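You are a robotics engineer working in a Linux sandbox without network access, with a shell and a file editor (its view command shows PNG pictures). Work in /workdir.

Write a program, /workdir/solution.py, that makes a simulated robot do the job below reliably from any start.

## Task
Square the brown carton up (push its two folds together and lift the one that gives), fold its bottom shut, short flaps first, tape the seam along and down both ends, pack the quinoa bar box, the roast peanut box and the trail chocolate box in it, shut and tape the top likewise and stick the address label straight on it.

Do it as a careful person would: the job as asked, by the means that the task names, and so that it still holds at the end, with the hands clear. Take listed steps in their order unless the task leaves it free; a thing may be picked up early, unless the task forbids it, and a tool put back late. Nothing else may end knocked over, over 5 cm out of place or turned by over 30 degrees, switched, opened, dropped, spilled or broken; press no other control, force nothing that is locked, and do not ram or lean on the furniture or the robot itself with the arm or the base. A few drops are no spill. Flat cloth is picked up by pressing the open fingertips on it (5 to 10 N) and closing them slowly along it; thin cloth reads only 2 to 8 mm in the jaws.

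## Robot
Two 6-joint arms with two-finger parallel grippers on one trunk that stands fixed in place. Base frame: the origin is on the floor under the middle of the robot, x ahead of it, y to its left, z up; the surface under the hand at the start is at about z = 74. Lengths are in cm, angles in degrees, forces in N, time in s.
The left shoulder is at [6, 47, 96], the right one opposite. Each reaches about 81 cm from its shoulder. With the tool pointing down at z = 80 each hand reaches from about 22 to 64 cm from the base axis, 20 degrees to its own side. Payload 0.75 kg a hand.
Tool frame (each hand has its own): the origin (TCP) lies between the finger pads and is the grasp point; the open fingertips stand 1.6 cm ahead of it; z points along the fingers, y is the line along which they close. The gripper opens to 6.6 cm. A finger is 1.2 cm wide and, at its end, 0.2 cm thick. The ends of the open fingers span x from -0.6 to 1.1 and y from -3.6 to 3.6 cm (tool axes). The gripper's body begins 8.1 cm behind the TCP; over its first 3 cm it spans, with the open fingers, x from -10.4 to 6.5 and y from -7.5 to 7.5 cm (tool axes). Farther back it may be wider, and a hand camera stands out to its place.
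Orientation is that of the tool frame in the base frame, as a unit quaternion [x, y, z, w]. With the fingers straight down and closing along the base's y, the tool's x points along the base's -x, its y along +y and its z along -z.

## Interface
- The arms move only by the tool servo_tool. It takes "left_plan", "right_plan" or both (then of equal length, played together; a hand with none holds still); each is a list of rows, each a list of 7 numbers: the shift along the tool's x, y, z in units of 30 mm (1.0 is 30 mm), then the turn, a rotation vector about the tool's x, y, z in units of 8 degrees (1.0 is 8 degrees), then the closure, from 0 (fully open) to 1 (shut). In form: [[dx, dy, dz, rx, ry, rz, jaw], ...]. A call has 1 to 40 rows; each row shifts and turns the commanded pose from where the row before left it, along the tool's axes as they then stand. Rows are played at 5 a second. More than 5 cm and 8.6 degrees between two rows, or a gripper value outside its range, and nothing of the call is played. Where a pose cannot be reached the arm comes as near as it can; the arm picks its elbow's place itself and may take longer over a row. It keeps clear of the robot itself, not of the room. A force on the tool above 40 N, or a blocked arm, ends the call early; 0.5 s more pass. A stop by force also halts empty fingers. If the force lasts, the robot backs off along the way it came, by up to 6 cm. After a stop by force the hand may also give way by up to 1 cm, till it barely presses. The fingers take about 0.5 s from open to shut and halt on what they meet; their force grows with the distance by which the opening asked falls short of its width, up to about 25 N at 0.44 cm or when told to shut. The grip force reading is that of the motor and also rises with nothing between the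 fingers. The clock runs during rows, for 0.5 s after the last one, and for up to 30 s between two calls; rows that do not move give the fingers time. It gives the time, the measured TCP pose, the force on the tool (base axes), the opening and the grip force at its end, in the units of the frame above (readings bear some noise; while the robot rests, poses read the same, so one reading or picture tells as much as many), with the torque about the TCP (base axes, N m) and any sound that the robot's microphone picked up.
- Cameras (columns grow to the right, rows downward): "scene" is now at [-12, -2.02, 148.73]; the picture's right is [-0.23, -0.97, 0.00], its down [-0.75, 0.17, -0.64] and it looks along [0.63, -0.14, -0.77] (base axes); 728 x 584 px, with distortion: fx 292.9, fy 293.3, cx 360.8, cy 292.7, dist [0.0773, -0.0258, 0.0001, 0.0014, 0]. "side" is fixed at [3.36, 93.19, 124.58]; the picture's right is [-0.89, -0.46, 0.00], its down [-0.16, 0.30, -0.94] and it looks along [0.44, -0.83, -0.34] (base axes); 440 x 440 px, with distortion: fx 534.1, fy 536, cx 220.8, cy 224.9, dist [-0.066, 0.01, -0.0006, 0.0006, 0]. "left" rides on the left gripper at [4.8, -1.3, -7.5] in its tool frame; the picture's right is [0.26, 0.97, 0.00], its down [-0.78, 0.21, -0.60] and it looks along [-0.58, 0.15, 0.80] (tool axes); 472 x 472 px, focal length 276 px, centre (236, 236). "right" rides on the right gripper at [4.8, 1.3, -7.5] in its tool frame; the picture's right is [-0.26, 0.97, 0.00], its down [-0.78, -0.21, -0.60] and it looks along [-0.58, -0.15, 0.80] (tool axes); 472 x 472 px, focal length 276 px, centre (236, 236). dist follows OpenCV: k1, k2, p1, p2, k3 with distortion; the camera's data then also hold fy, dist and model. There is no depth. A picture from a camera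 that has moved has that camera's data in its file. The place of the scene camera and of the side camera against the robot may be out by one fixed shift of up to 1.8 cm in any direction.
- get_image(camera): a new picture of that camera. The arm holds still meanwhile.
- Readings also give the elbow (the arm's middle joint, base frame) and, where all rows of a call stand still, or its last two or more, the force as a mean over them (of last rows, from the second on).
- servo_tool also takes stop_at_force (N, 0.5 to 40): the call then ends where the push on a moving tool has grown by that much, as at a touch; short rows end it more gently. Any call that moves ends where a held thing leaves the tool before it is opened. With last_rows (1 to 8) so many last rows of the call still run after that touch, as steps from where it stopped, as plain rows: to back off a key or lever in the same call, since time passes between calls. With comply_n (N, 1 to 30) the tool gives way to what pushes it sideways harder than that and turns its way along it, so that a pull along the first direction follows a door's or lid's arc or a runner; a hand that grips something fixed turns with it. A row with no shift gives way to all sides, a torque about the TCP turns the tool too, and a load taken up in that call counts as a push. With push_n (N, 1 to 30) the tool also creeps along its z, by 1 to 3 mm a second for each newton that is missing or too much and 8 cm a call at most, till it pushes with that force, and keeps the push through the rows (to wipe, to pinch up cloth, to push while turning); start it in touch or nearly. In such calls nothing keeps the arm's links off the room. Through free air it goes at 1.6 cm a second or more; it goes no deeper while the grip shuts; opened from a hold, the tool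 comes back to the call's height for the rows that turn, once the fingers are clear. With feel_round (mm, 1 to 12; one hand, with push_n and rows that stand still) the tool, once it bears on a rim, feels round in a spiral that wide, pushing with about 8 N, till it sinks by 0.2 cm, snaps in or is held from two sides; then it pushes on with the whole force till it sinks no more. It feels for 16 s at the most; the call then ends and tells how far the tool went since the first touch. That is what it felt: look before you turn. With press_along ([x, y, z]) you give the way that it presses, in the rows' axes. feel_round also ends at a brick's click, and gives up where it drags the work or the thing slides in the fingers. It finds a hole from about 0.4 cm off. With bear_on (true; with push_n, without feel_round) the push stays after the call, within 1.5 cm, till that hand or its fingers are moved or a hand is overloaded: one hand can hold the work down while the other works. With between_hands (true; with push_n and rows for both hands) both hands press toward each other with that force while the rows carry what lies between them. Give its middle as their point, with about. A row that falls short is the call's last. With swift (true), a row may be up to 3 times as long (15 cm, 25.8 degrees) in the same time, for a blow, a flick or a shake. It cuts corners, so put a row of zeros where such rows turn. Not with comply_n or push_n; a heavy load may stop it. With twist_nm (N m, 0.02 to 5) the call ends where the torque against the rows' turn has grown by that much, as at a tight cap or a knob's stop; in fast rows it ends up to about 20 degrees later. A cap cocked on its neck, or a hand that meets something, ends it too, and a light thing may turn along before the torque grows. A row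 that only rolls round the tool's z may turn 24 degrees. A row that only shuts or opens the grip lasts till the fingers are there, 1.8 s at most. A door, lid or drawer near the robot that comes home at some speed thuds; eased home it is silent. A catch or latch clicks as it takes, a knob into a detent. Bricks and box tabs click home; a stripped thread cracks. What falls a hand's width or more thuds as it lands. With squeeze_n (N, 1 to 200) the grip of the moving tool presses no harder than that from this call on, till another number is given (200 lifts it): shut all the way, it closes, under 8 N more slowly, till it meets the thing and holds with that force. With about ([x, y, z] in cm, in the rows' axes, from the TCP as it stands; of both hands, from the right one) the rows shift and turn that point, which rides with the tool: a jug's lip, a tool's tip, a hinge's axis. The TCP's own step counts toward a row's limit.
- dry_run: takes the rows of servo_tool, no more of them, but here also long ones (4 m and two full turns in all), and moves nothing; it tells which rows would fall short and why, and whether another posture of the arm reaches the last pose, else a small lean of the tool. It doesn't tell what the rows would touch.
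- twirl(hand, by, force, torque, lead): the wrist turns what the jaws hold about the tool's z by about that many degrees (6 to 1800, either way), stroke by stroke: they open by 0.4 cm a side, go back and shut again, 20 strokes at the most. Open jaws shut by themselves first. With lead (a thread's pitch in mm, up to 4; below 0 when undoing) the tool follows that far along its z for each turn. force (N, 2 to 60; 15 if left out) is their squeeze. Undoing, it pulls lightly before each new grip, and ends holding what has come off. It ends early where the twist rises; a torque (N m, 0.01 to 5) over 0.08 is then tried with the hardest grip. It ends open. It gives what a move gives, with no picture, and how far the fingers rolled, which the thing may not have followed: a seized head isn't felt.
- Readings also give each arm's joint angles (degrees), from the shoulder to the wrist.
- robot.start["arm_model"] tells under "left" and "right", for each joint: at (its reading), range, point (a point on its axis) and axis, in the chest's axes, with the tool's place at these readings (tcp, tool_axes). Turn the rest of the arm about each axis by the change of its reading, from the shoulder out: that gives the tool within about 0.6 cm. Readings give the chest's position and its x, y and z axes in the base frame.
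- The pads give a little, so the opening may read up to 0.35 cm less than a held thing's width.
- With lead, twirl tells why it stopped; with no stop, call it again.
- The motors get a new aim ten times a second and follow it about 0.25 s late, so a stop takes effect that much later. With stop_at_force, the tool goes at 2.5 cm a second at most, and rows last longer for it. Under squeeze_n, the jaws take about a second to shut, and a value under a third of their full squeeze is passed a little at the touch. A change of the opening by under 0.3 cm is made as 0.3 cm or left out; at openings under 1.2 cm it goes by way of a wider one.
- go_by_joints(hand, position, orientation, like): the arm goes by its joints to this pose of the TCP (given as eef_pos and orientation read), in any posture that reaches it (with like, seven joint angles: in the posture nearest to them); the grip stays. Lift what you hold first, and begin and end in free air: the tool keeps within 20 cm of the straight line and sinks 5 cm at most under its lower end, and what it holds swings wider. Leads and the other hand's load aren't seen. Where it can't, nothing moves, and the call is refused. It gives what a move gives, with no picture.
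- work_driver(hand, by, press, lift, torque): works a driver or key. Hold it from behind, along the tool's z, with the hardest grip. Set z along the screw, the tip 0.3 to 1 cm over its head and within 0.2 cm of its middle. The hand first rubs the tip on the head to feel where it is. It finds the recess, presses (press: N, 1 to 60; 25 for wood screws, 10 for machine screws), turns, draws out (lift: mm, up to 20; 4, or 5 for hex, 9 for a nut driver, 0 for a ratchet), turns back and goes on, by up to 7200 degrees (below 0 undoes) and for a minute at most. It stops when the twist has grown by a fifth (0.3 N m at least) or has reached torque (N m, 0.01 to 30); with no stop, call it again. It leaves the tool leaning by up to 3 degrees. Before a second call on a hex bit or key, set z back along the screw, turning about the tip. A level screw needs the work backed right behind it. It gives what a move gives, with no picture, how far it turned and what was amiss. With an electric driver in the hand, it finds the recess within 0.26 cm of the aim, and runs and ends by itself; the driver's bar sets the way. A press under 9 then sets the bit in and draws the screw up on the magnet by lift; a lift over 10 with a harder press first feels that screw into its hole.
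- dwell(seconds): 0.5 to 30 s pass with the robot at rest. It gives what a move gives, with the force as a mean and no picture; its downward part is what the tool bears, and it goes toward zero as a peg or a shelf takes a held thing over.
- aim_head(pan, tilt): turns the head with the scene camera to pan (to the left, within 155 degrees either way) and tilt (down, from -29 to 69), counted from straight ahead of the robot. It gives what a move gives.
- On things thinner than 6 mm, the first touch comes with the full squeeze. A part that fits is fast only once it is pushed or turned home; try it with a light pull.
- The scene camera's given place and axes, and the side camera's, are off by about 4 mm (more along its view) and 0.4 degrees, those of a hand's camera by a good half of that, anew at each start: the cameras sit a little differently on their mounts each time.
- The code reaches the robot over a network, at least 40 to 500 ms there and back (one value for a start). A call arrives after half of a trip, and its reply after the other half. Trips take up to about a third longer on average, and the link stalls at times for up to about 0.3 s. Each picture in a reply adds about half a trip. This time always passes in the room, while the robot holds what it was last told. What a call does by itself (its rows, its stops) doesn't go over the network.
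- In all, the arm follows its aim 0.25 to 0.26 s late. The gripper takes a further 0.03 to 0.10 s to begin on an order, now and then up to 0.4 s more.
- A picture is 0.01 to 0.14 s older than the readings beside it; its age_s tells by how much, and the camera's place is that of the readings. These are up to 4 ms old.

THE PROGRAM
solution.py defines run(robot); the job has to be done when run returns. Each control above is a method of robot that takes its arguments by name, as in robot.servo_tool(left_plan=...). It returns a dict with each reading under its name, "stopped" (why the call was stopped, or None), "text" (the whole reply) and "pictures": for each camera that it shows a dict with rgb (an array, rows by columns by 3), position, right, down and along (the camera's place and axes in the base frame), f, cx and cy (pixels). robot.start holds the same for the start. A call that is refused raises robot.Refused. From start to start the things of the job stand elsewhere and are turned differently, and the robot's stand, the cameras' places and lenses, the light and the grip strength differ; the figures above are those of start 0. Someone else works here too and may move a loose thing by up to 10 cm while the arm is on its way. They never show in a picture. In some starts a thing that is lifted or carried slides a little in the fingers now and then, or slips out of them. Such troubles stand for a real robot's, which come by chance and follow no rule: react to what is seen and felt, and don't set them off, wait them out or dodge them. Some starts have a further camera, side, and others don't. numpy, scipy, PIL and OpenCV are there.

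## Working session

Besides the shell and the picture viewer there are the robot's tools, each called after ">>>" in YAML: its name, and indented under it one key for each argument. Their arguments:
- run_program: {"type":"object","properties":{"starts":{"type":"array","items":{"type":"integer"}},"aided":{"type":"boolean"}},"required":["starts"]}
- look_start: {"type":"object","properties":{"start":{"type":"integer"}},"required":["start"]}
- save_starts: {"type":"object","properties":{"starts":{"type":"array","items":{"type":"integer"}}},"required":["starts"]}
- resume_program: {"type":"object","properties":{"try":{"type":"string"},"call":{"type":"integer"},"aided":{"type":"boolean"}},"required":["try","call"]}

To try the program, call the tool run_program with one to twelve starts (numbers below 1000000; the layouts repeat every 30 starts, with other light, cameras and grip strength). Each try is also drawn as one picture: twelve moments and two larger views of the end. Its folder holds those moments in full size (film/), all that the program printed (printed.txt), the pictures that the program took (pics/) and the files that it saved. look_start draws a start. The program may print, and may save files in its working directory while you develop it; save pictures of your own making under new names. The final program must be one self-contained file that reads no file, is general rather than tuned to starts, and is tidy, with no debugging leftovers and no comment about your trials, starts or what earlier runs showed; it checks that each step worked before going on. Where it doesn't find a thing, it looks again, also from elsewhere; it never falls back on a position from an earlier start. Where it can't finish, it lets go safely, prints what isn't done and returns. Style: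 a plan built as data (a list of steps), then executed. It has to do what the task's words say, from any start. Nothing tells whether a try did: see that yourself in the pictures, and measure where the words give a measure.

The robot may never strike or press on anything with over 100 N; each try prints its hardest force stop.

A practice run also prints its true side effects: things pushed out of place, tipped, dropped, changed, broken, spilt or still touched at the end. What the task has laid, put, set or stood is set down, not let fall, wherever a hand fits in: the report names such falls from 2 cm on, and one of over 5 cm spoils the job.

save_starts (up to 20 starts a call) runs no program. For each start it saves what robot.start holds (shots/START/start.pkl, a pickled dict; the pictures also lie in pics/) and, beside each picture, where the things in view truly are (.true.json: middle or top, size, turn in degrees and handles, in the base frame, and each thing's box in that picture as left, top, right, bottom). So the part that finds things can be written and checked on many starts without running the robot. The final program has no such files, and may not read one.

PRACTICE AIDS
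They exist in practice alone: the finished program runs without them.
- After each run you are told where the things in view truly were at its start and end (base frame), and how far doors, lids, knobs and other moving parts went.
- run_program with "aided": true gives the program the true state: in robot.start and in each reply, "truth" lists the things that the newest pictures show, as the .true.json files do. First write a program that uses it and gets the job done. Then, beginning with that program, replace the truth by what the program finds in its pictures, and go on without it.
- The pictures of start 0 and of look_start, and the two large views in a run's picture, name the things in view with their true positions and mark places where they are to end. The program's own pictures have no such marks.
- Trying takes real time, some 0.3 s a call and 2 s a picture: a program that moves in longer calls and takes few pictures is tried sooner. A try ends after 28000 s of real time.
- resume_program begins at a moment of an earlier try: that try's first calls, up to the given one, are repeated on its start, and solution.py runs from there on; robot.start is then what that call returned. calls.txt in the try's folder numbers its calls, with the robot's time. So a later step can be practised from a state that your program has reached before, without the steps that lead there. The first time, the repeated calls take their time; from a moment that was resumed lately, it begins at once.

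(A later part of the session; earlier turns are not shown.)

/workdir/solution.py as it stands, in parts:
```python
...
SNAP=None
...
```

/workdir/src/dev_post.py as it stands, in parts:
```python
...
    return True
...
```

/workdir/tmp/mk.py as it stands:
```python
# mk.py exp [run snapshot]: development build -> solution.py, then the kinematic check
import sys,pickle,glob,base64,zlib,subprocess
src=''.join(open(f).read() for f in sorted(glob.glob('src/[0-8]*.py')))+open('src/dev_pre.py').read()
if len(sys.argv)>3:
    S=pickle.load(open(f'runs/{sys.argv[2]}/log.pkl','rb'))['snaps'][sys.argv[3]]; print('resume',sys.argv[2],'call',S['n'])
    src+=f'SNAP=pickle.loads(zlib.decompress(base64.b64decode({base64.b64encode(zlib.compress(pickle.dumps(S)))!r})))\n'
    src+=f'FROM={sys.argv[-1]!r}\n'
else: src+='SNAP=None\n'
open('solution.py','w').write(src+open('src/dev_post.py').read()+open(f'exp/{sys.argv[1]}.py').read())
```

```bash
        def room(skew):
            grips = [label_grip(where, skew, up, 3.0) for where in (label, patch) for up in (0, 4, 11)]
            poses = grips + [backed(grip, 4) for grip in grips[::3]]
            return min(reach("left", poses) / 3, clearance(poses[:3] + poses[6:7], self.others("label", "feeder")), 1.8) - abs(skew) / 100

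        def press(along, force=0.0, up=0.0):
            return tip_pose(patch.middle + patch.axes[:, 0] * along + Z * (0.2 + up), frame(heading(seam, 70), x=-Z), 4.0, -Z * force)

        def dabs(*places):
            return [press(along, force, up) for along in places for force, up in ((0, 0.7), (0, 0), (8, 0), (8, 0), (0, 0))]

        skew = max(range(-20, 75, 3), key=room)
        body.go(left, *self.route(left, backed(label_grip(label, skew, 0, 3.0), 4)))
        body.go(left, label_grip(label, skew, 0, 3.0), step=0.8)
        body.go(left, Pose(gap=0.0), squeeze_n=200)
        body.go(left, *[label_grip(label, skew, up) for up in (1, 2, 3, 4, 5, 6.5, 11)], step=0.6, swing=3, free=False)
        body.go(left, *left.leg(left.pose, label_grip(patch, skew, 10)), step=2)
        if self.label_in(self.look()):
            raise Trouble("the label has stayed on its feeder")
        body.go(left, *[label_grip(patch, skew, up) for up in (6.5, 5, 4)], step=0.6, swing=3)
        body.go(left, *[label_grip(patch, skew, up) for up in (3, 2, 1, 0.2)], step=0.4, swing=3, free=False)
        body.go(right, *self.route(right, press(4.9, 0, 3)))
        body.go(right, *dabs(4.9, 3.5, 2.1, 0.7)[:-1], step=0.6)
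        loose, out = label_grip(patch, skew, 0.5, 1.2), 3 * heading(seam)
        body.go(left, loose, Pose(), free=False)
        body.go(left, shifted(loose, out), step=0.4, free=False)
        body.go(left, shifted(backed(loose, 5), 2 * Z + out), free=False)
        body.go(right, press(0.7), press(0.7, 0, 0.7), *dabs(-0.7, -2.1, -3.5, -4.9), press(-4.9, 0, 3), step=0.6, free=False)
        self.withdraw()
        if not printed_on(self.look(), patch):
            raise Trouble("the label is not on the carton")
''')
rep('''    @staticmethod
    def label_grip''','    def stick_label','')
open('src/50_job.py','w').write(s)
open('src/37_poses.py','a').write('''

def label_grip(label, skew, up=0.0, gap=0.0):
    """The left hand pinching a label's near edge, lifted along the arc of peeling."""
    tip = label.middle + label.axes @ vec(1.2 - LABEL[0] / 2 + min(up, 6.5) ** 2 / 21, 1.5 * sin(skew), 0.3 + up)
    return tip_pose(tip, label.axes @ turn(Y, 17 + min(up, 4) * 2.5) @ frame(heading(-skew), y=-Z), gap)
''')
open('src/60_tape.py','w').write('''

class TapeRun:
    """One run of the tape gun: up the far wall, along the seam and down the near wall."""

    def __init__(self, job, depth):
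        self.job, self.body, self.arm, self.depth = job, job.body, job.right, depth
        self.trim = 0.0     # sideways correction that has proved to lay tape

    def roll(self, along, up, lean, facing=0, force=0.0):
        """The hand's pose with the roller on a spot of the seam's line and the gun leaning toward its way."""
        rim, yaw = self.job.carton.seam
        way, side = heading(yaw), heading(yaw + 90)
        normal, ahead = Z * cos(facing) + way * sin(facing), -Z * cos(lean) - way * sin(lean)
        axes = np.column_stack([ahead, np.cross(side, ahead), side]) @ self.job.gun_hold.T
        roller = rim + way * along + side * self.trim + Z * (CARD + up) + normal * ROLLER_RADIUS
        return Pose(roller - axes @ self.arm.lever, axes, 0.0, -normal * force)

    def go(self, *spots, step=0.5):
        self.body.go(self.arm, *[self.roll(*spot) for spot in spots], step=step, swing=4, free=False)

    def steer(self, *spots):
        self.body.insist({self.arm: [self.roll(*spot) for spot in spots]}, normal=Z, step=0.5, swing=4)

    def gauge(self):
        """See how the gun sits in the hand and where the carton stands; tells whether the gun showed clearly."""
        job, hand, view = self.job, self.arm.pose, self.job.look()
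        axes = hand.axes @ job.gun_hold
        middle, axes, clarity = fit_held_gun(view, hand.p + hand.axes @ self.arm.lever - axes @ ROLLER, axes)
        if clarity > 5.5:
            job.gun_hold, self.arm.lever = hand.axes.T @ axes, hand.axes.T @ (middle + axes @ ROLLER - hand.p)
        job.glance(view)
        return clarity > 3

    def tries(self, spots, least=1):
        """Gives the force for a stroke over and over, harder and to either side, till the tape is heard to unroll."""
        first, trim = len(self.body.sounds), self.trim
        for aside, force in ((0, 12), (0, 14), (-0.9, 15), (0.9, 15)):
            self.trim = trim + aside
            yield force
            if " ".join(self.body.sounds[first:]).count("rip") >= min(least, len(self.job.bare.intersection(spots))):
                return
        self.trim = trim

    def along_top(self, *stations):
        def spot(along, up=0.0, force=0.0):
            return along, up, np.interp(along, [-10, -3, 4, 9, 11], [0, 8, 20, 36, 42]), 0, force

        for start, stop in zip(stations, stations[1:]):
            for again, force in enumerate(self.tries(np.flatnonzero(abs(TAPE_SPOTS[:, 0] - stop) < 0.95))):
                if again:
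                    back = max(start - 1, -10.4)
                    self.go(spot(stop), spot(stop, 0.8))
                    self.steer(*[spot(back, 0.8)] * 2)
                    self.gauge()
                    self.go(spot(back, 0.8), spot(back), spot(back, 0, force))
                self.steer(spot(stop + 0.5 * bool(again) * (stop < 10), 0, force))

    def far_half(self):
        lean = next((lean for lean in (-25, -12) if reach("right", [self.roll(-END - 2.5, up, lean, -90) for up in (3, -5)]) > 4), 0)
        above = (-END - 2.5, 3, lean, -90)
        self.body.go(self.arm, *self.arm.through(inverse("right", *self.roll(*above)[:2])))
        for force in self.tries((0, 1), 2):
            self.go(above, step=1.0)
            if not self.gauge():
                raise Trouble("the tape gun has shifted in the hand")
            self.go(above, (-END - 2, -self.depth, lean, -90), step=1.5)
            self.go((-END, -self.depth, lean, -90), (-END, -self.depth, lean, -90, 5))
            self.go(*[(-END, up, lean, -90, force + 2) for up in (-self.depth, 0)], (-END, -0.5, lean, -90), step=0.3)
        self.go((-END - 0.3, 1.8, lean / 2, -90))
        for force in self.tries((2,)):
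            self.steer(*[(-10.4, 0.8, 0)] * 2)
            self.gauge()
            self.steer(*[(-10.4, 0.8, 0)] * 2)
            self.go((-10.4, 0, 0), (-10.4, 0, 0, 0, force))
        self.along_top(-10.4, -7.9, -5.4, -2.9)

    def near_half(self):
        self.gauge()
        self.along_top(-2.9, -0.2, 2.5, 5.2, 7.9, 10.6)
        self.go((END - 0.5, 0, 44, 0, 4), (END + 1.2, 0, 50))
        self.steer(*[(END + 0.8, 0.2, 56, 90)] * 2)
        for force in self.tries((14, 15), 2):
            self.go((END + 0.5, -1, 62, 90))
            self.body.relax()
            self.go((END, -1, 62, 90))
            self.go(*[(END, up, 62, 90, force + 2) for up in (-1, -0.6, -2.5, -self.depth, -3.1)])
        self.go((END, -3.1, 48, 90, 10), (END + 0.4, -3.3, 34, 90, 9), (END + 0.4, -3.3, 40, 90))      # the blade cuts
        self.go((END + 3, -3.3, 36, 90), (END + 3, 6, 25, 90), (0, 8, 10), step=1.5)
''')
open('src/80_plan.py','w').write('''

# ---------------------------------------------------------------- the plan

def plan():
    """The steps: what each achieves, and its actions.  An action checks its result, and a step that fails is begun again."""
    quinoa, peanut, chocolate = "quinoa bar box", "roast peanut box", "trail chocolate box"
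    turn_for_tape = [(Job.swing, "taping", 136)]
    return [
        ("line up the cameras with the arms", [(Job.calibrate,)]),
        ("find the things", [(Job.take_stock,)]),
        *[(f"move the {name} out of the way", [(Job.set_aside, name, place)]) for place, name in enumerate((peanut, quinoa, chocolate))],
        ("square the carton up", [(Job.draw_flat,), (Job.open_flat,), (Job.square_up,)]),
        ("stand it bottom up", [(Job.stand_up,)]),
        ("fold the bottom's short flaps", [(Job.swing, "standing", 90), (Job.fold_short,)]),
        ("turn it for taping the bottom", turn_for_tape),
        ("fold the bottom's long flaps", [(Job.fold_long,)]),
        ("tape the bottom", [(Job.tape, 3.8), (Job.check_tape,)]),
        ("turn the carton over", [(Job.turn_over,)]),
        ("spread the top flaps", [(Job.bend, (0, -18, -10), (0, -72, -41))]),
        *[(f"pack the {name}", [(Job.pack, name, along, floor)])
          for name, along, floor in ((quinoa, 2.75, 0.7), (peanut, -2.85, 0.7), (chocolate, 0, 4.5))],
        ("raise the top flaps", [(Job.bend, (-10, -10, -10), (-41, 22, -3))]),
        ("fold the top's short flaps", [(Job.swing, "folding", 93), (Job.fold_short,)]),
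        ("turn it for taping the top", turn_for_tape),
        ("fold the top's long flaps", [(Job.fold_long,)]),
        ("tape the top", [(Job.tape, 3.0), (Job.check_tape,)]),
        ("stick the address label on", [(Job.stick_label,)]),
    ]


def carry_out(job, actions):
    """Try a step up to four times; gives None once it has worked, else the last trouble."""
    troubles, last = (Trouble, job.robot.Refused), None
    for job.attempt in range(4):
        try:
            for action, *arguments in actions:
                action(job, *arguments)
            return None
        except troubles as trouble:
            last = trouble
        for _ in range(3):
            with suppress(*troubles):
                job.retreat()
                break
    return last


def run(robot):
    job, steps = Job(robot), plan()
    for number, (_, actions) in enumerate(steps):
        trouble = carry_out(job, actions)
        if trouble is not None:
            print(f"Stopped because {trouble}.  Not done: {'; '.join(what for what, _ in steps[number:])}.")
            return
    print("The carton is packed, taped and labelled.")
''')
s=open('src/10_geo.py').read(); s=s.replace("from functools","from contextlib import suppress\nfrom functools"); open('src/10_geo.py','w').write(s)
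E
cat > src/dev_post.py <<'E'

_look = Job.look
def look(s, arm=None, tag=''):
    v = _look(s, arm); r = s.robot; name = '%03d%s%s.png' % (r.n, 's' if arm is None else arm.side[0], tag)
    cv2.imwrite(name, v.rgb[:, :, ::-1])
    r.views.append(dict(name=name, step=r.step, origin=v.origin, axes=v.axes, matrix=v.matrix, dist=v.dist, truth=r.fresh, side=arm and arm.side, lever=s.right.lever,
                        q={a.side: a.q + a.zero for a in s.body.arms}, gap={a.side: a.opening for a in s.body.arms}, world=plain(s.__dict__)))
    return v
Job.look = look
def plain(d):
    f = lambda v: (type(v).__name__, *map(f, v)) if hasattr(v, '_fields') else {k: f(x) for k, x in v.items()} if isinstance(v, dict) else [f(x) for x in v] if isinstance(v, list) else v.copy() if isinstance(v, np.ndarray) else v
    return {k: f(v) for k, v in d.items() if k not in ('robot', 'body', 'left', 'right', 'put_back')}
def unplain(d):
    f = lambda v: globals()[v[0]](*map(f, v[1:])) if isinstance(v, tuple) and v and isinstance(v[0], str) and v[0][0].isupper() else {k: f(x) for k, x in v.items()} if isinstance(v, dict) else [f(x) for x in v] if isinstance(v, list) else v
    return {k: f(v) for k, v in d.items()}
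def snap(s, name):
    r = s.robot; r.snaps[name] = dict(n=r.n, job=plain(s.__dict__), arms=[plain(a.__dict__) for a in s.body.arms], T=dict(r.T), reading=r.log[-1]['r'] if r.log else SNAP and SNAP['reading'])
NOTES = open('notes.txt', 'w')
def say(*a): print('#%d' % JOB.robot.n, *a, file=NOTES, flush=True)
def arms(s): return ' '.join('%s lag%s F%s' % (a.side[0].upper(), a.lag, a.force.round()) for a in s.body.arms)
def truth(s):
    F = s.robot.fresh; c = F.get('brown carton')
    return '' if not c else ' '.join(map(str, ['T', c['centre'], c['yaw'], c['tilt'], *['%s%s=%.0f' % (k[0], k.split()[1][0], v['now']) for k, v in F.items() if 'now' in v and abs(v['now']) > 2.5 and k != 'back wall']]))
def hook(cls, name, after=None, before=None):
    old = globals()[name] if cls is None else getattr(cls, name)
    def new(*a, **k):
        if before: before(*a, **k)
        r = old(*a, **k)
        if after: after(r, *a)
        return r
    new.__name__ = name
    globals().__setitem__(name, new) if cls is None else setattr(cls, name, new)
def roller(job):
    rim, yaw = job.carton.seam; a = job.right; P = a.pose; o = 'roller %s' % ((P.p + P.axes @ a.lever - rim - Z * CARD) @ turn(Z, yaw)); g = job.robot.fresh.get('red tape gun')
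    if g:
        m = vec(*g['centre']); d = m - g['handles'][0]; w = unit(np.cross(d, -P.axes[:, 1])); u = turn(w, -10.55) @ unit(d)
        o += ' true %s' % ((m + 14.15 * u - 5.05 * np.cross(w, u) - rim - Z * CARD) @ turn(Z, yaw))
    return o
HEARD = [0]
def rolled(_, run, *spots):
    if PICS > 1: JOB.look(None, 'roll')
    S = run.body.sounds; say('  ', tuple(round(float(x), 1) for x in spots[-1]), run.trim or '', roller(JOB), run.arm.force.round(), run.arm.opening, ' '.join(x for x in S[HEARD[0]:] if x)); HEARD[0] = len(S)
PICS = 0
hook(None, 'fit_carton', lambda r, *a: say('carton', r[0].middle, 'yaw %.0f wall %.0f q %.2f' % (r[0].block().yaw, r[0].wall, r[1]), r[0].flaps[r[0].upper].round(), truth(JOB)))
hook(None, 'fit_held_gun', lambda r, v, m, A: say('   gauge', (r[0] + r[1] @ ROLLER - m - A @ ROLLER) @ A, 'q %.0f' % r[2]))
hook(None, 'taped', lambda r, *a: say('taped', r.astype(int)))
hook(None, 'solve_errors', lambda r, *a: say('cal', r[1:]))
hook(TapeRun, 'go', rolled); hook(TapeRun, 'steer', rolled)
hook(Body, 'wait', None, lambda *a: (PICS and JOB.look(None, 'hold'), say('  hold', arms(JOB), truth(JOB))))
_init = Trouble.__init__
def tinit(s, m): _init(s, m); say('TROUBLE', m, [(f.name, f.line[:60]) for f in traceback.extract_stack()[-5:-2]], arms(JOB)); print('#%d' % JOB.robot.n, JOB.robot.step, 'TROUBLE', m[:150]); 'FAKE' in globals() or JOB.look(None, 'trouble')
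Trouble.__init__ = tinit
def steps(job, first=0, last=99):
    for k, (what, actions) in list(enumerate(plan()))[first:last + 1]:
        snap(job, str(k)); job.robot.step = '%d %s' % (k, actions[-1][0].__name__); say('--', k, what)
        t = carry_out(job, actions)
        if t is not None: print('GAVE UP', what, t); return False
    return True
def run(robot):
    global JOB
    if SNAP: robot.start = {**SNAP['reading'], **robot.start}
    r = Proxy(robot, SNAP['n'] if SNAP else 0); JOB = job = Job(r); r.arms = job.body.arms
    if SNAP:
        job.__dict__.update(unplain(SNAP['job'])); r.T = {**SNAP['T'], **r.T}
        for a, d in zip(job.body.arms, SNAP['arms']): a.__dict__.update(unplain(d))
    try:
        dev(job)
    except Exception:
        tb = traceback.extract_tb(sys.exc_info()[2]); print('>> #%d' % r.n, repr(sys.exc_info()[1]), [(f.name, f.lineno) for f in tb[3:]], tb[-1].line[:150])
    snap(job, 'end'); r.save(); print('end at call', r.n, r.step)
E
cat > exp/all.py <<'E'
def dev(job):
    steps(job, int(FROM) if SNAP else 0)
E
sed -i "s/+open('exp\/truth.py').read()//" tmp/mk.py
python3 - <<'E'
s=open('/workdir/tmp/fake.py').read()
s=s.replace("        if k.get('squeeze_n')==12: s.r['left_opening']=4.8\n","        if k.get('squeeze_n')==12: s.r['left_opening']=4.8\n        if k.get('squeeze_n')==200: s.r['right_opening']=2.2\n        s.r['heard']='rip, rip'\n")
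i=s.index("os.makedirs")
s=s[:i]+'''T={t['name']:t for t in r['truth']}; G['T']=T
exec("""
def _blk(t): return Block(vec(*t['centre']), t['yaw'], vec(*t['size']))
CORNER = vec(32.5 if T['quinoa bar box']['centre'][0] > 38 else 27, 35.5 if T['roast peanut box']['centre'][1] > 7 else 25.5, TABLE)
W = {k: _blk(T[k]) for k in BOXES}; c = T['brown carton']; a = heading(c['yaw']); W['c'] = Carton(c['centre'] + 7.5 * a, np.column_stack([a, Z, np.cross(a, Z)]), 2); N = [0]
solve_errors = lambda v: (np.zeros((3, 12)), 999, 999); find_corner = lambda v: CORNER; within = lambda *a: np.ones((8, 8), bool)
fit_box = lambda v, n, r: W[n]; fit_gun = lambda *a: _blk(T['red tape gun']); cover = lambda *a: 99; printed_on = lambda *a: True
fit_label = lambda *a: None if JOB.left.gap == 0 else Block(vec(*T['address label']['centre']), T['address label']['yaw'] + 90, LABEL)
fit_held_gun = lambda v, m, A: (m, A, 9); taped = lambda v, s, a: np.ones(len(s), bool)
def fit_carton(v, gs, *a):
    who = [f.name for f in traceback.extract_stack()]; g = W['c']
    if 'draw_flat' in who:
        N[0] += 1
        if N[0] > 1: a = heading(-94); g = Carton(JOB.flat_spot() + 18.5 * a, np.column_stack([a, Z, np.cross(a, Z)]), 2)
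    elif 'square_up' in who: w = 25 if g.wall < 9 else 88; g = g._replace(wall=w, middle=g.middle + g.axes[:, 0] * 7.5 * (cos(w) - cos(g.wall)))
    elif not gs[-1].lying: g = gs[-1]
    W['c'] = g = g.resting(g.middle); return g, .5
hook(Job, 'slide_box', lambda r, s, n, goal: W.__setitem__(n, W[n]._replace(middle=goal)))
def moved(r, s, pose): n = min(BOXES, key=lambda n: np.linalg.norm(W[n].middle - LAST[0].p)); W[n] = Block(at_height(pose.p, W[n].middle[2]), -90, W[n].size)
LAST = [0]; hook(Job, 'take_box', lambda r, *a: LAST.__setitem__(0, r)); hook(Job, 'set_down', moved)
Arm.lag = property(lambda s: np.zeros(3)); Arm.stiffen = lambda *a: 0; WARN = {}
def row(a, pose):
    pts = hand_points(pose); J = JOB
    for k, b in [('table', TABLETOP), ('platform', TRUNK)] + [(k, J.things[k]) for k in ('feeder',) if k in J.things] + [('board', Block(CORNER + vec(52, -62, 15), 0, vec(20, 46, 30)))]:
        d = b.distance(pts).min()
        if d < (-0.1 if k == 'table' else 1.0) and d < WARN.get((J.robot.step, a.side, k), 9): WARN[J.robot.step, a.side, k] = round(float(d), 1)
hook(Arm, 'row', None, row)
""",G)
o=io.StringIO()
with contextlib.redirect_stdout(o): G['run'](F(r))
print(o.getvalue()[:600].strip(),G['WARN'] or '')
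if 'TROUBLE' in o.getvalue(): print(next(l for l in open('notes.txt') if 'TROUBLE' in l))
'''
s=s.replace("G={'FAKE':True}; exec(open('solution.py').read(),G)","G={'FAKE':True}; src=open('solution.py').read(); os.makedirs('/tmp/fk'+sys.argv[1],exist_ok=True); os.chdir('/tmp/fk'+sys.argv[1]); exec(src,G)").replace("f'shots/","f'/workdir/shots/")
open('/workdir/tmp/fake.py','w').write(s)
open('/workdir/tmp/fall.sh','w').write('''export OMP_NUM_THREADS=1; for s in ${@:-0 1 2 3 4 5 6 7 8 9 10 11}; do echo $s; done | xargs -P2 -I{} sh -c 'echo "{}: $(python3 tmp/fake.py {} 2>&1 | cut -c1-400 | tail -4)"'\n''')
E
python3 tmp/mk.py all; time sh tmp/fall.sh 0 3
```

```text
3: end at call 481 21 stick_label 
0: end at call 480 21 stick_label {('11 turn_over', 'right', 'platform'): 0.3}
real	0m24.397s
user	0m36.317s
sys	0m0.377s
```

```bash
cd /workdir && sh tmp/fall.sh 1 2 4 5 6 7 8 9 10 11; cat > exp/diag.py <<'E'
PICS = 2
def dev(job):
    steps(job, int(FROM) if SNAP else 0)
E
python3 tmp/mk.py diag
```

```text
1: end at call 504 21 stick_label 
2: end at call 482 21 stick_label 
4: end at call 480 21 stick_label 
5: end at call 486 21 stick_label {('11 turn_over', 'right', 'platform'): 0.3}
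6: end at call 486 21 stick_label {('11 turn_over', 'right', 'platform'): 0.3}
7: end at call 481 21 stick_label 
8: end at call 474 21 stick_label 
9: end at call 484 21 stick_label {('11 turn_over', 'right', 'platform'): 0.3}
10: end at call 482 21 stick_label 
11: end at call 479 21 stick_label 
```

>>> run_program:
  starts: [0]
  aided: true

```text
start 0: the program ran to its end; ended at 828 s after 295 calls; force stops 2, the hardest at 44 N; side effects: none; picture: runs/069_start0/film.png
truly, at the start (base frame, cm): brown carton middle [43.7, -30.6, 74.2], turned -99.0 degrees; quinoa bar box middle [35.8, -8.7, 75.9], turned -24.0 degrees; brown carton inside top [39.3, -29.9, 81.8], turned -99.0 degrees; roast peanut box middle [36.1, 1.1, 76.0], turned 1.0 degrees; trail chocolate box middle [47.6, -3.7, 75.5], turned -84.0 degrees; address label middle [59.8, -2.3, 81.5], turned -124.0 degrees; brown carton left bottom flap middle [35.9, -25.8, 74.8], turned to 0.0 degrees (shut 90.0, open 0.0); brown carton front bottom flap middle [35.0, -29.2, 74.2], turned to 0.0 degrees (shut 90.0, open 0.0); brown carton left wall middle [44.3, -27.1, 74.8], turned to 2.0 degrees (shut 90.0, open 0.0); brown carton back bottom flap middle [32.7, -44.0, 75.1], turned to 0.0 degrees (shut 90.0, open 0.0); brown carton back wall middle [41.4, -45.4, 75.1], turned to 178.0 degrees (shut 90.0, open 0.0); brown carton left top flap middle [52.7, -28.4, 74.8], turned to 0.0 degrees (shut 90.0, open 0.0); brown carton front top flap middle [52.5, -31.9, 74.2], turned to 0.0 degrees (shut 90.0, open 0.0); brown carton back top flap middle [50.2, -46.7, 75.1], turned to 0.0 degrees (shut 90.0, open 0.0)
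truly, at the end (base frame, cm): brown carton middle [27.4, -27.7, 86.6], turned -27.0 degrees; quinoa bar box middle [41.8, 17.8, 75.9], turned -90.0 degrees; brown carton inside top [30.9, -20.9, 91.1], turned -27.0 degrees; roast peanut box middle [32.2, 17.8, 76.0], turned -90.0 degrees; trail chocolate box middle [51.4, 18.1, 75.5], turned -90.0 degrees; address label middle [59.8, -2.3, 81.5], turned -124.0 degrees; brown carton front bottom flap middle [28.8, -25.1, 94.0], turned to 52.0 degrees (shut 90.0, open 0.0); red tape gun middle [52.6, -70.8, 76.9], turned -12.0 degrees; brown carton right bottom flap middle [37.1, -24.3, 91.4], turned to 88.7 degrees (shut 90.0, open 0.0); brown carton right wall middle [40.6, -25.9, 86.6], turned to 92.4 degrees (shut 90.0, open 0.0); brown carton front top flap middle [27.7, -27.0, 77.7], turned to 10.1 degrees (shut 90.0, open 0.0)
truly, parts that move: brown carton left bottom flap turns from 90 (shut) to 0 (open) degrees: 0 at the start, 0 to 139 on the way, 85.2 at the end; brown carton front bottom flap turns from 90 (shut) to 0 (open) degrees: 0 at the start, -1.1 to 90.6 on the way, 52 at the end; brown carton left wall turns from 90 (shut) to 0 (open) degrees: 2 at the start, 2 to 135 on the way, 92.4 at the end; brown carton back bottom flap turns from 90 (shut) to 0 (open) degrees: 0 at the start, -1.4 to 11 on the way, 0.6 at the end; brown carton back wall turns from 90 (shut) to 0 (open) degrees: 178 at the start, 45 to 178 on the way, 87.6 at the end; brown carton left top flap turns from 90 (shut) to 0 (open) degrees: 0 at the start, 0 to 0.1 on the way, 0.1 at the end; brown carton front top flap turns from 90 (shut) to 0 (open) degrees: 0 at the start, -0.3 to 23.6 on the way, 10.1 at the end; brown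 carton back top flap turns from 90 (shut) to 0 (open) degrees: 0 at the start, -7.1 to 6.7 on the way, -1 at the end
#100 5 square_up TROUBLE the move was stopped: stopped in row 12 (left hand): the force on the tool passed its limit at 40 N (the readings are from after the stop); the comman
#214 9 fold_long TROUBLE a flap has sprung back
#240 9 fold_long TROUBLE a flap has sprung back
#269 10 check_tape TROUBLE the move was stopped: stopped in row 16 (left hand): the force on the tool passed its limit at 44 N (the readings are from after the stop); the comman
#276 10 check_tape TROUBLE the left arm cannot reach that far
#283 10 check_tape TROUBLE the left arm cannot reach that far
#289 10 check_tape TROUBLE the left arm cannot reach that far
GAVE UP tape the bottom the left arm cannot reach that far
end at call 295 10 check_tape
```

```bash
cd /workdir && ls && wc -l src/*.py && cat runs/069_start0/notes.txt | head -150
```

```text
exp
pics
runs
shots
solution.py
src
src_058
src_067
src_068
start0
tmp
  130 src/10_geo.py
  152 src/20_arm.py
  100 src/30_cal.py
  132 src/35_room.py
   41 src/37_poses.py
  253 src/40_see.py
  723 src/50_job.py
   89 src/60_tape.py
   56 src/80_plan.py
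   70 src/dev_post.py
   21 src/dev_pre.py
 1767 total
#0 -- 0 line up the cameras with the arms
#27 cal (4517, 4979)
#28 -- 1 find the things
#31 carton [ 43.2 -38.5  74.5] yaw -99 wall 1 q 0.56 [] T [43.7, -30.6, 74.2] -99.0 0
#35 -- 2 move the roast peanut box out of the way
#47 -- 3 move the quinoa bar box out of the way
#59 -- 4 move the trail chocolate box out of the way
#78 -- 5 square the carton up
#79 carton [ 43.2 -38.5  74.5] yaw -99 wall 1 q 0.55 [] T [43.7, -30.6, 74.2] -99.0 0
#88 carton [ 38.8 -27.7  74.6] yaw -100 wall 2 q 0.50 [] T [39.4, -20.0, 74.2] -99.0 0
#97 carton [ 36.2 -24.1  74.5] yaw -90 wall 1 q 0.53 [] T [35.7, -16.2, 74.2] -90.0 0
#98 carton [ 36.2 -24.1  74.5] yaw -90 wall 1 q 0.54 [] T [35.7, -16.2, 74.2] -90.0 0
#100 TROUBLE the move was stopped: stopped in row 12 (left hand): the force on the tool passed its limit at 40 N (the readings are from after the stop); the commanded pose is now the measured one [('carry_out', 'action(job, *arguments)'), ('open_flat', 'self.meet_folds(stop(8), lift(max(angle, 2), 9, 3), along)'), ('meet_folds', 'self.body.move({arm: [beside[arm], beside[arm]._replace(push')] L lag[0. 0. 0.] F[1. 0. 3.] R lag[0. 0. 0.] F[-2.  1.  0.]
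#107 carton [ 36.2 -24.1  74.5] yaw -90 wall 1 q 0.53 [] T [35.7, -16.2, 74.2] -90.0 0
#108 carton [ 36.2 -24.1  74.5] yaw -90 wall 1 q 0.53 [] T [35.7, -16.2, 74.2] -90.0 0
#113   hold L lag[ 0.4 -0.   0.1] F[-0.  5.  8.] R lag[-0.  -0.  -0.3] F[ 2. -5.  2.] T [35.7, -16.3, 74.2] -90.0 0 lw=58
#118 carton [ 36.1 -23.4  77.3] yaw -90 wall 23 q 0.52 [] T [35.7, -16.2, 74.2] -89.0 0
#122   hold L lag[-0.5  0.2 -0.3] F[-1.  7.  1.] R lag[ 0.   0.2 -0. ] F[-3. -6. 19.] T [35.5, -16.6, 74.2] -89.0 0 lw=86
#126   hold L lag[0.2 0.1 0.1] F[ 3. -2. -3.] R lag[ 0.2  0.1 -0. ] F[-5. -5.  8.] T [35.6, -16.5, 74.2] -90.0 0 rw=135 lw=135
#130 carton [ 35.7 -16.4  81.8] yaw -90 wall 92 q 0.52 [] T [35.5, -16.6, 74.2] -90.0 0
#130 -- 6 stand it bottom up
#131 carton [ 35.7 -16.4  81.8] yaw -90 wall 92 q 0.51 [] T [35.5, -16.6, 74.2] -90.0 0
#138 carton [ 39.3 -13.3  86.5] yaw -90 wall 90 q 0.58 [6. 0. 2. 0.] T [31.1, -13.2, 86.6] -89.0 90 rw=89
#138 -- 7 fold the bottom's short flaps
#139 carton [ 39.3 -13.3  86.5] yaw -90 wall 90 q 0.58 [6. 0. 2. 0.] T [31.1, -13.2, 86.6] -89.0 90 rw=89
#140 carton [ 39.3 -13.3  86.5] yaw -89 wall 90 q 0.59 [ 6. -0.  1.  0.] T [31.1, -13.2, 86.6] -89.0 90 rw=89
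#154   hold L lag[-0.3 -0.2  0.4] F[-1.  1. -2.] R lag[-0.1  0.  -0. ] F[-2.  0.  4.] T [31.3, -13.1, 86.9] -88.0 90 rb=110 lw=89
#169   hold L lag[ 0.2  0.  -0.1] F[-3.  2.  6.] R lag[-0.2  0.1  0.1] F[ 3. -0. -3.] T [31.0, -13.2, 86.7] -86.0 90 lb=108 rb=66 lw=87
#181   hold L lag[-1.  -0.  -0.9] F[-3.  3.  7.] R lag[-0.1 -0.  -0.4] F[-1. -3. 10.] T [31.3, -12.5, 86.6] -88.0 90 rb=146 lb=132 lw=86
#185 carton [ 39.1 -13.1  86.5] yaw -89 wall 87 q 0.63 [ 4. -1. 90. 88.] T [31.1, -12.8, 86.6] -88.0 90 rb=89
#185 -- 8 turn it for taping the bottom
#186 carton [ 39.1 -13.1  86.5] yaw -89 wall 87 q 0.63 [ 4. -1. 90. 88.] T [31.1, -12.8, 86.6] -88.0 90 rb=89
#194 carton [ 37.2 -14.4  86.5] yaw -44 wall 86 q 0.57 [ 4.  0. 92. 31.] T [31.2, -19.5, 86.6] -44.0 90
#194 -- 9 fold the bottom's long flaps
#195 carton [ 37.2 -14.4  86.5] yaw -44 wall 86 q 0.56 [ 4.  0. 92. 31.] T [31.2, -19.5, 86.6] -44.0 90
#210   hold L lag[-0.4 -0.6  1.9] F[-1.  3.  1.] R lag[ 0.   0.1 -0.2] F[ 1. -0.  2.] T [29.0, -23.6, 86.5] -38.0 89 fb=83 rb=89 lb=89 lw=90 ft=12
#214 carton [ 34.5 -17.6  86.5] yaw -40 wall 89 q 0.56 [51.  4. 92. 88.] T [29.2, -23.2, 86.6] -40.0 90 fb=51 rb=88 rw=90
#214 TROUBLE a flap has sprung back [('steps', 't = carry_out(job, actions)'), ('carry_out', 'action(job, *arguments)'), ('fold_long', 'self.check_flaps(False, (53, 53), 17)')] L lag[ 0.2  0.1 -0.4] F[ 3. -0.  1.] R lag[-0.1 -0.1  0. ] F[-2.  1. -1.]
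#221 carton [ 34.6 -17.6  86.5] yaw -40 wall 89 q 0.57 [50.  5. 93. 88.] T [29.2, -23.2, 86.6] -40.0 90 fb=51 rb=88 rw=90
#236   hold L lag[-0.3 -0.7  2.6] F[ 5. -5. -1.] R lag[0.1 0.3 0.7] F[3. 1. 3.] T [26.0, -27.2, 86.5] -39.0 90 fb=90 rb=90 lb=90 lw=90 ft=11
#240 carton [ 32.1 -21.8  86.5] yaw -44 wall 89 q 0.56 [50.  0. 94. 24.] T [26.3, -27.0, 86.6] -44.0 90 rb=89 rw=89 fb=51 ft=9
#240 TROUBLE a flap has sprung back [('steps', 't = carry_out(job, actions)'), ('carry_out', 'action(job, *arguments)'), ('fold_long', 'self.check_flaps(False, (53, 53), 17)')] L lag[ 0.3 -0.  -0.1] F[ 2. -1.  0.] R lag[0.  0.1 0.2] F[-1.  1. -2.]
#247 carton [ 32.2 -21.8  86.5] yaw -44 wall 89 q 0.57 [50.  0. 94. 23.] T [26.3, -27.0, 86.6] -44.0 90 rb=89 fb=51 rw=89 ft=9
#262   hold L lag[-3.3 -1.6  0.7] F[ 5.  1. 11.] R lag[ 0.3  0.1 -0. ] F[ 0. -0.  2.] T [25.2, -28.4, 86.2] -45.0 89 fb=90 rb=90 lb=90 lw=90 bt=-4 ft=19
#266 carton [ 33.  -17.9  86.5] yaw -41 wall 90 q 0.54 [51. -2. 94. -4.] T [27.7, -23.6, 86.6] -41.0 90 fb=52 rb=89
#266 -- 10 tape the bottom
#267 carton [ 33.  -17.9  86.5] yaw -41 wall 90 q 0.55 [50. -2. 94. 90.] T [27.7, -23.6, 86.6] -41.0 90 fb=52 rb=89
#269 TROUBLE the move was stopped: stopped in row 16 (left hand): the force on the tool passed its limit at 44 N (the readings are from after the stop); the commanded pose is now the measured one [('carry_out', 'action(job, *arguments)'), ('tape', 'body.go(left, straddle(rim, yaw, 3.5, 4), straddle(rim, yaw,'), ('go', 'self.move({arm: path}, **options)')] L lag[0. 0. 0.] F[ 1. -4.  3.] R lag[-0.1  0.   0.2] F[ 0. -0.  0.]
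#276 carton [ 31.1 -21.1  86.5] yaw -29 wall 93 q 0.48 [52.  1. 94. 24.] T [27.4, -27.7, 86.6] -27.0 90 fb=52 rb=89 rw=92 ft=10
#276 TROUBLE the left arm cannot reach that far [('carry_out', 'action(job, *arguments)'), ('tape', 'body.go(left, *self.route(left, straddle(rim, yaw, 6), rim[2'), ('go', 'self.move({arm: path}, **options)')] L lag[0. 0. 0.] F[-2.  0. -1.] R lag[ 0.1 -0.1 -0.4] F[ 3. -1.  2.]
#283 carton [ 31.1 -21.1  86.5] yaw -29 wall 93 q 0.48 [52.  1. 94. 24.] T [27.4, -27.7, 86.6] -27.0 90 fb=52 rb=89 rw=92 ft=10
#283 TROUBLE the left arm cannot reach that far [('carry_out', 'action(job, *arguments)'), ('tape', 'body.go(left, *self.route(left, straddle(rim, yaw, 6), rim[2'), ('go', 'self.move({arm: path}, **options)')] L lag[0. 0. 0.] F[ 2. -0.  2.] R lag[-0.  -0.1  0.3] F[1. 0. 2.]
#289 carton [ 31.1 -21.1  86.5] yaw -29 wall 93 q 0.48 [52.  1. 94. 24.] T [27.4, -27.7, 86.6] -27.0 90 fb=52 rb=89 rw=92
#289 TROUBLE the left arm cannot reach that far [('carry_out', 'action(job, *arguments)'), ('tape', 'body.go(left, *self.route(left, straddle(rim, yaw, 6), rim[2'), ('go', 'self.move({arm: path}, **options)')] L lag[0. 0. 0.] F[0. 1. 2.] R lag[-0.  -0.   0.3] F[-2.  2. -2.]
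```

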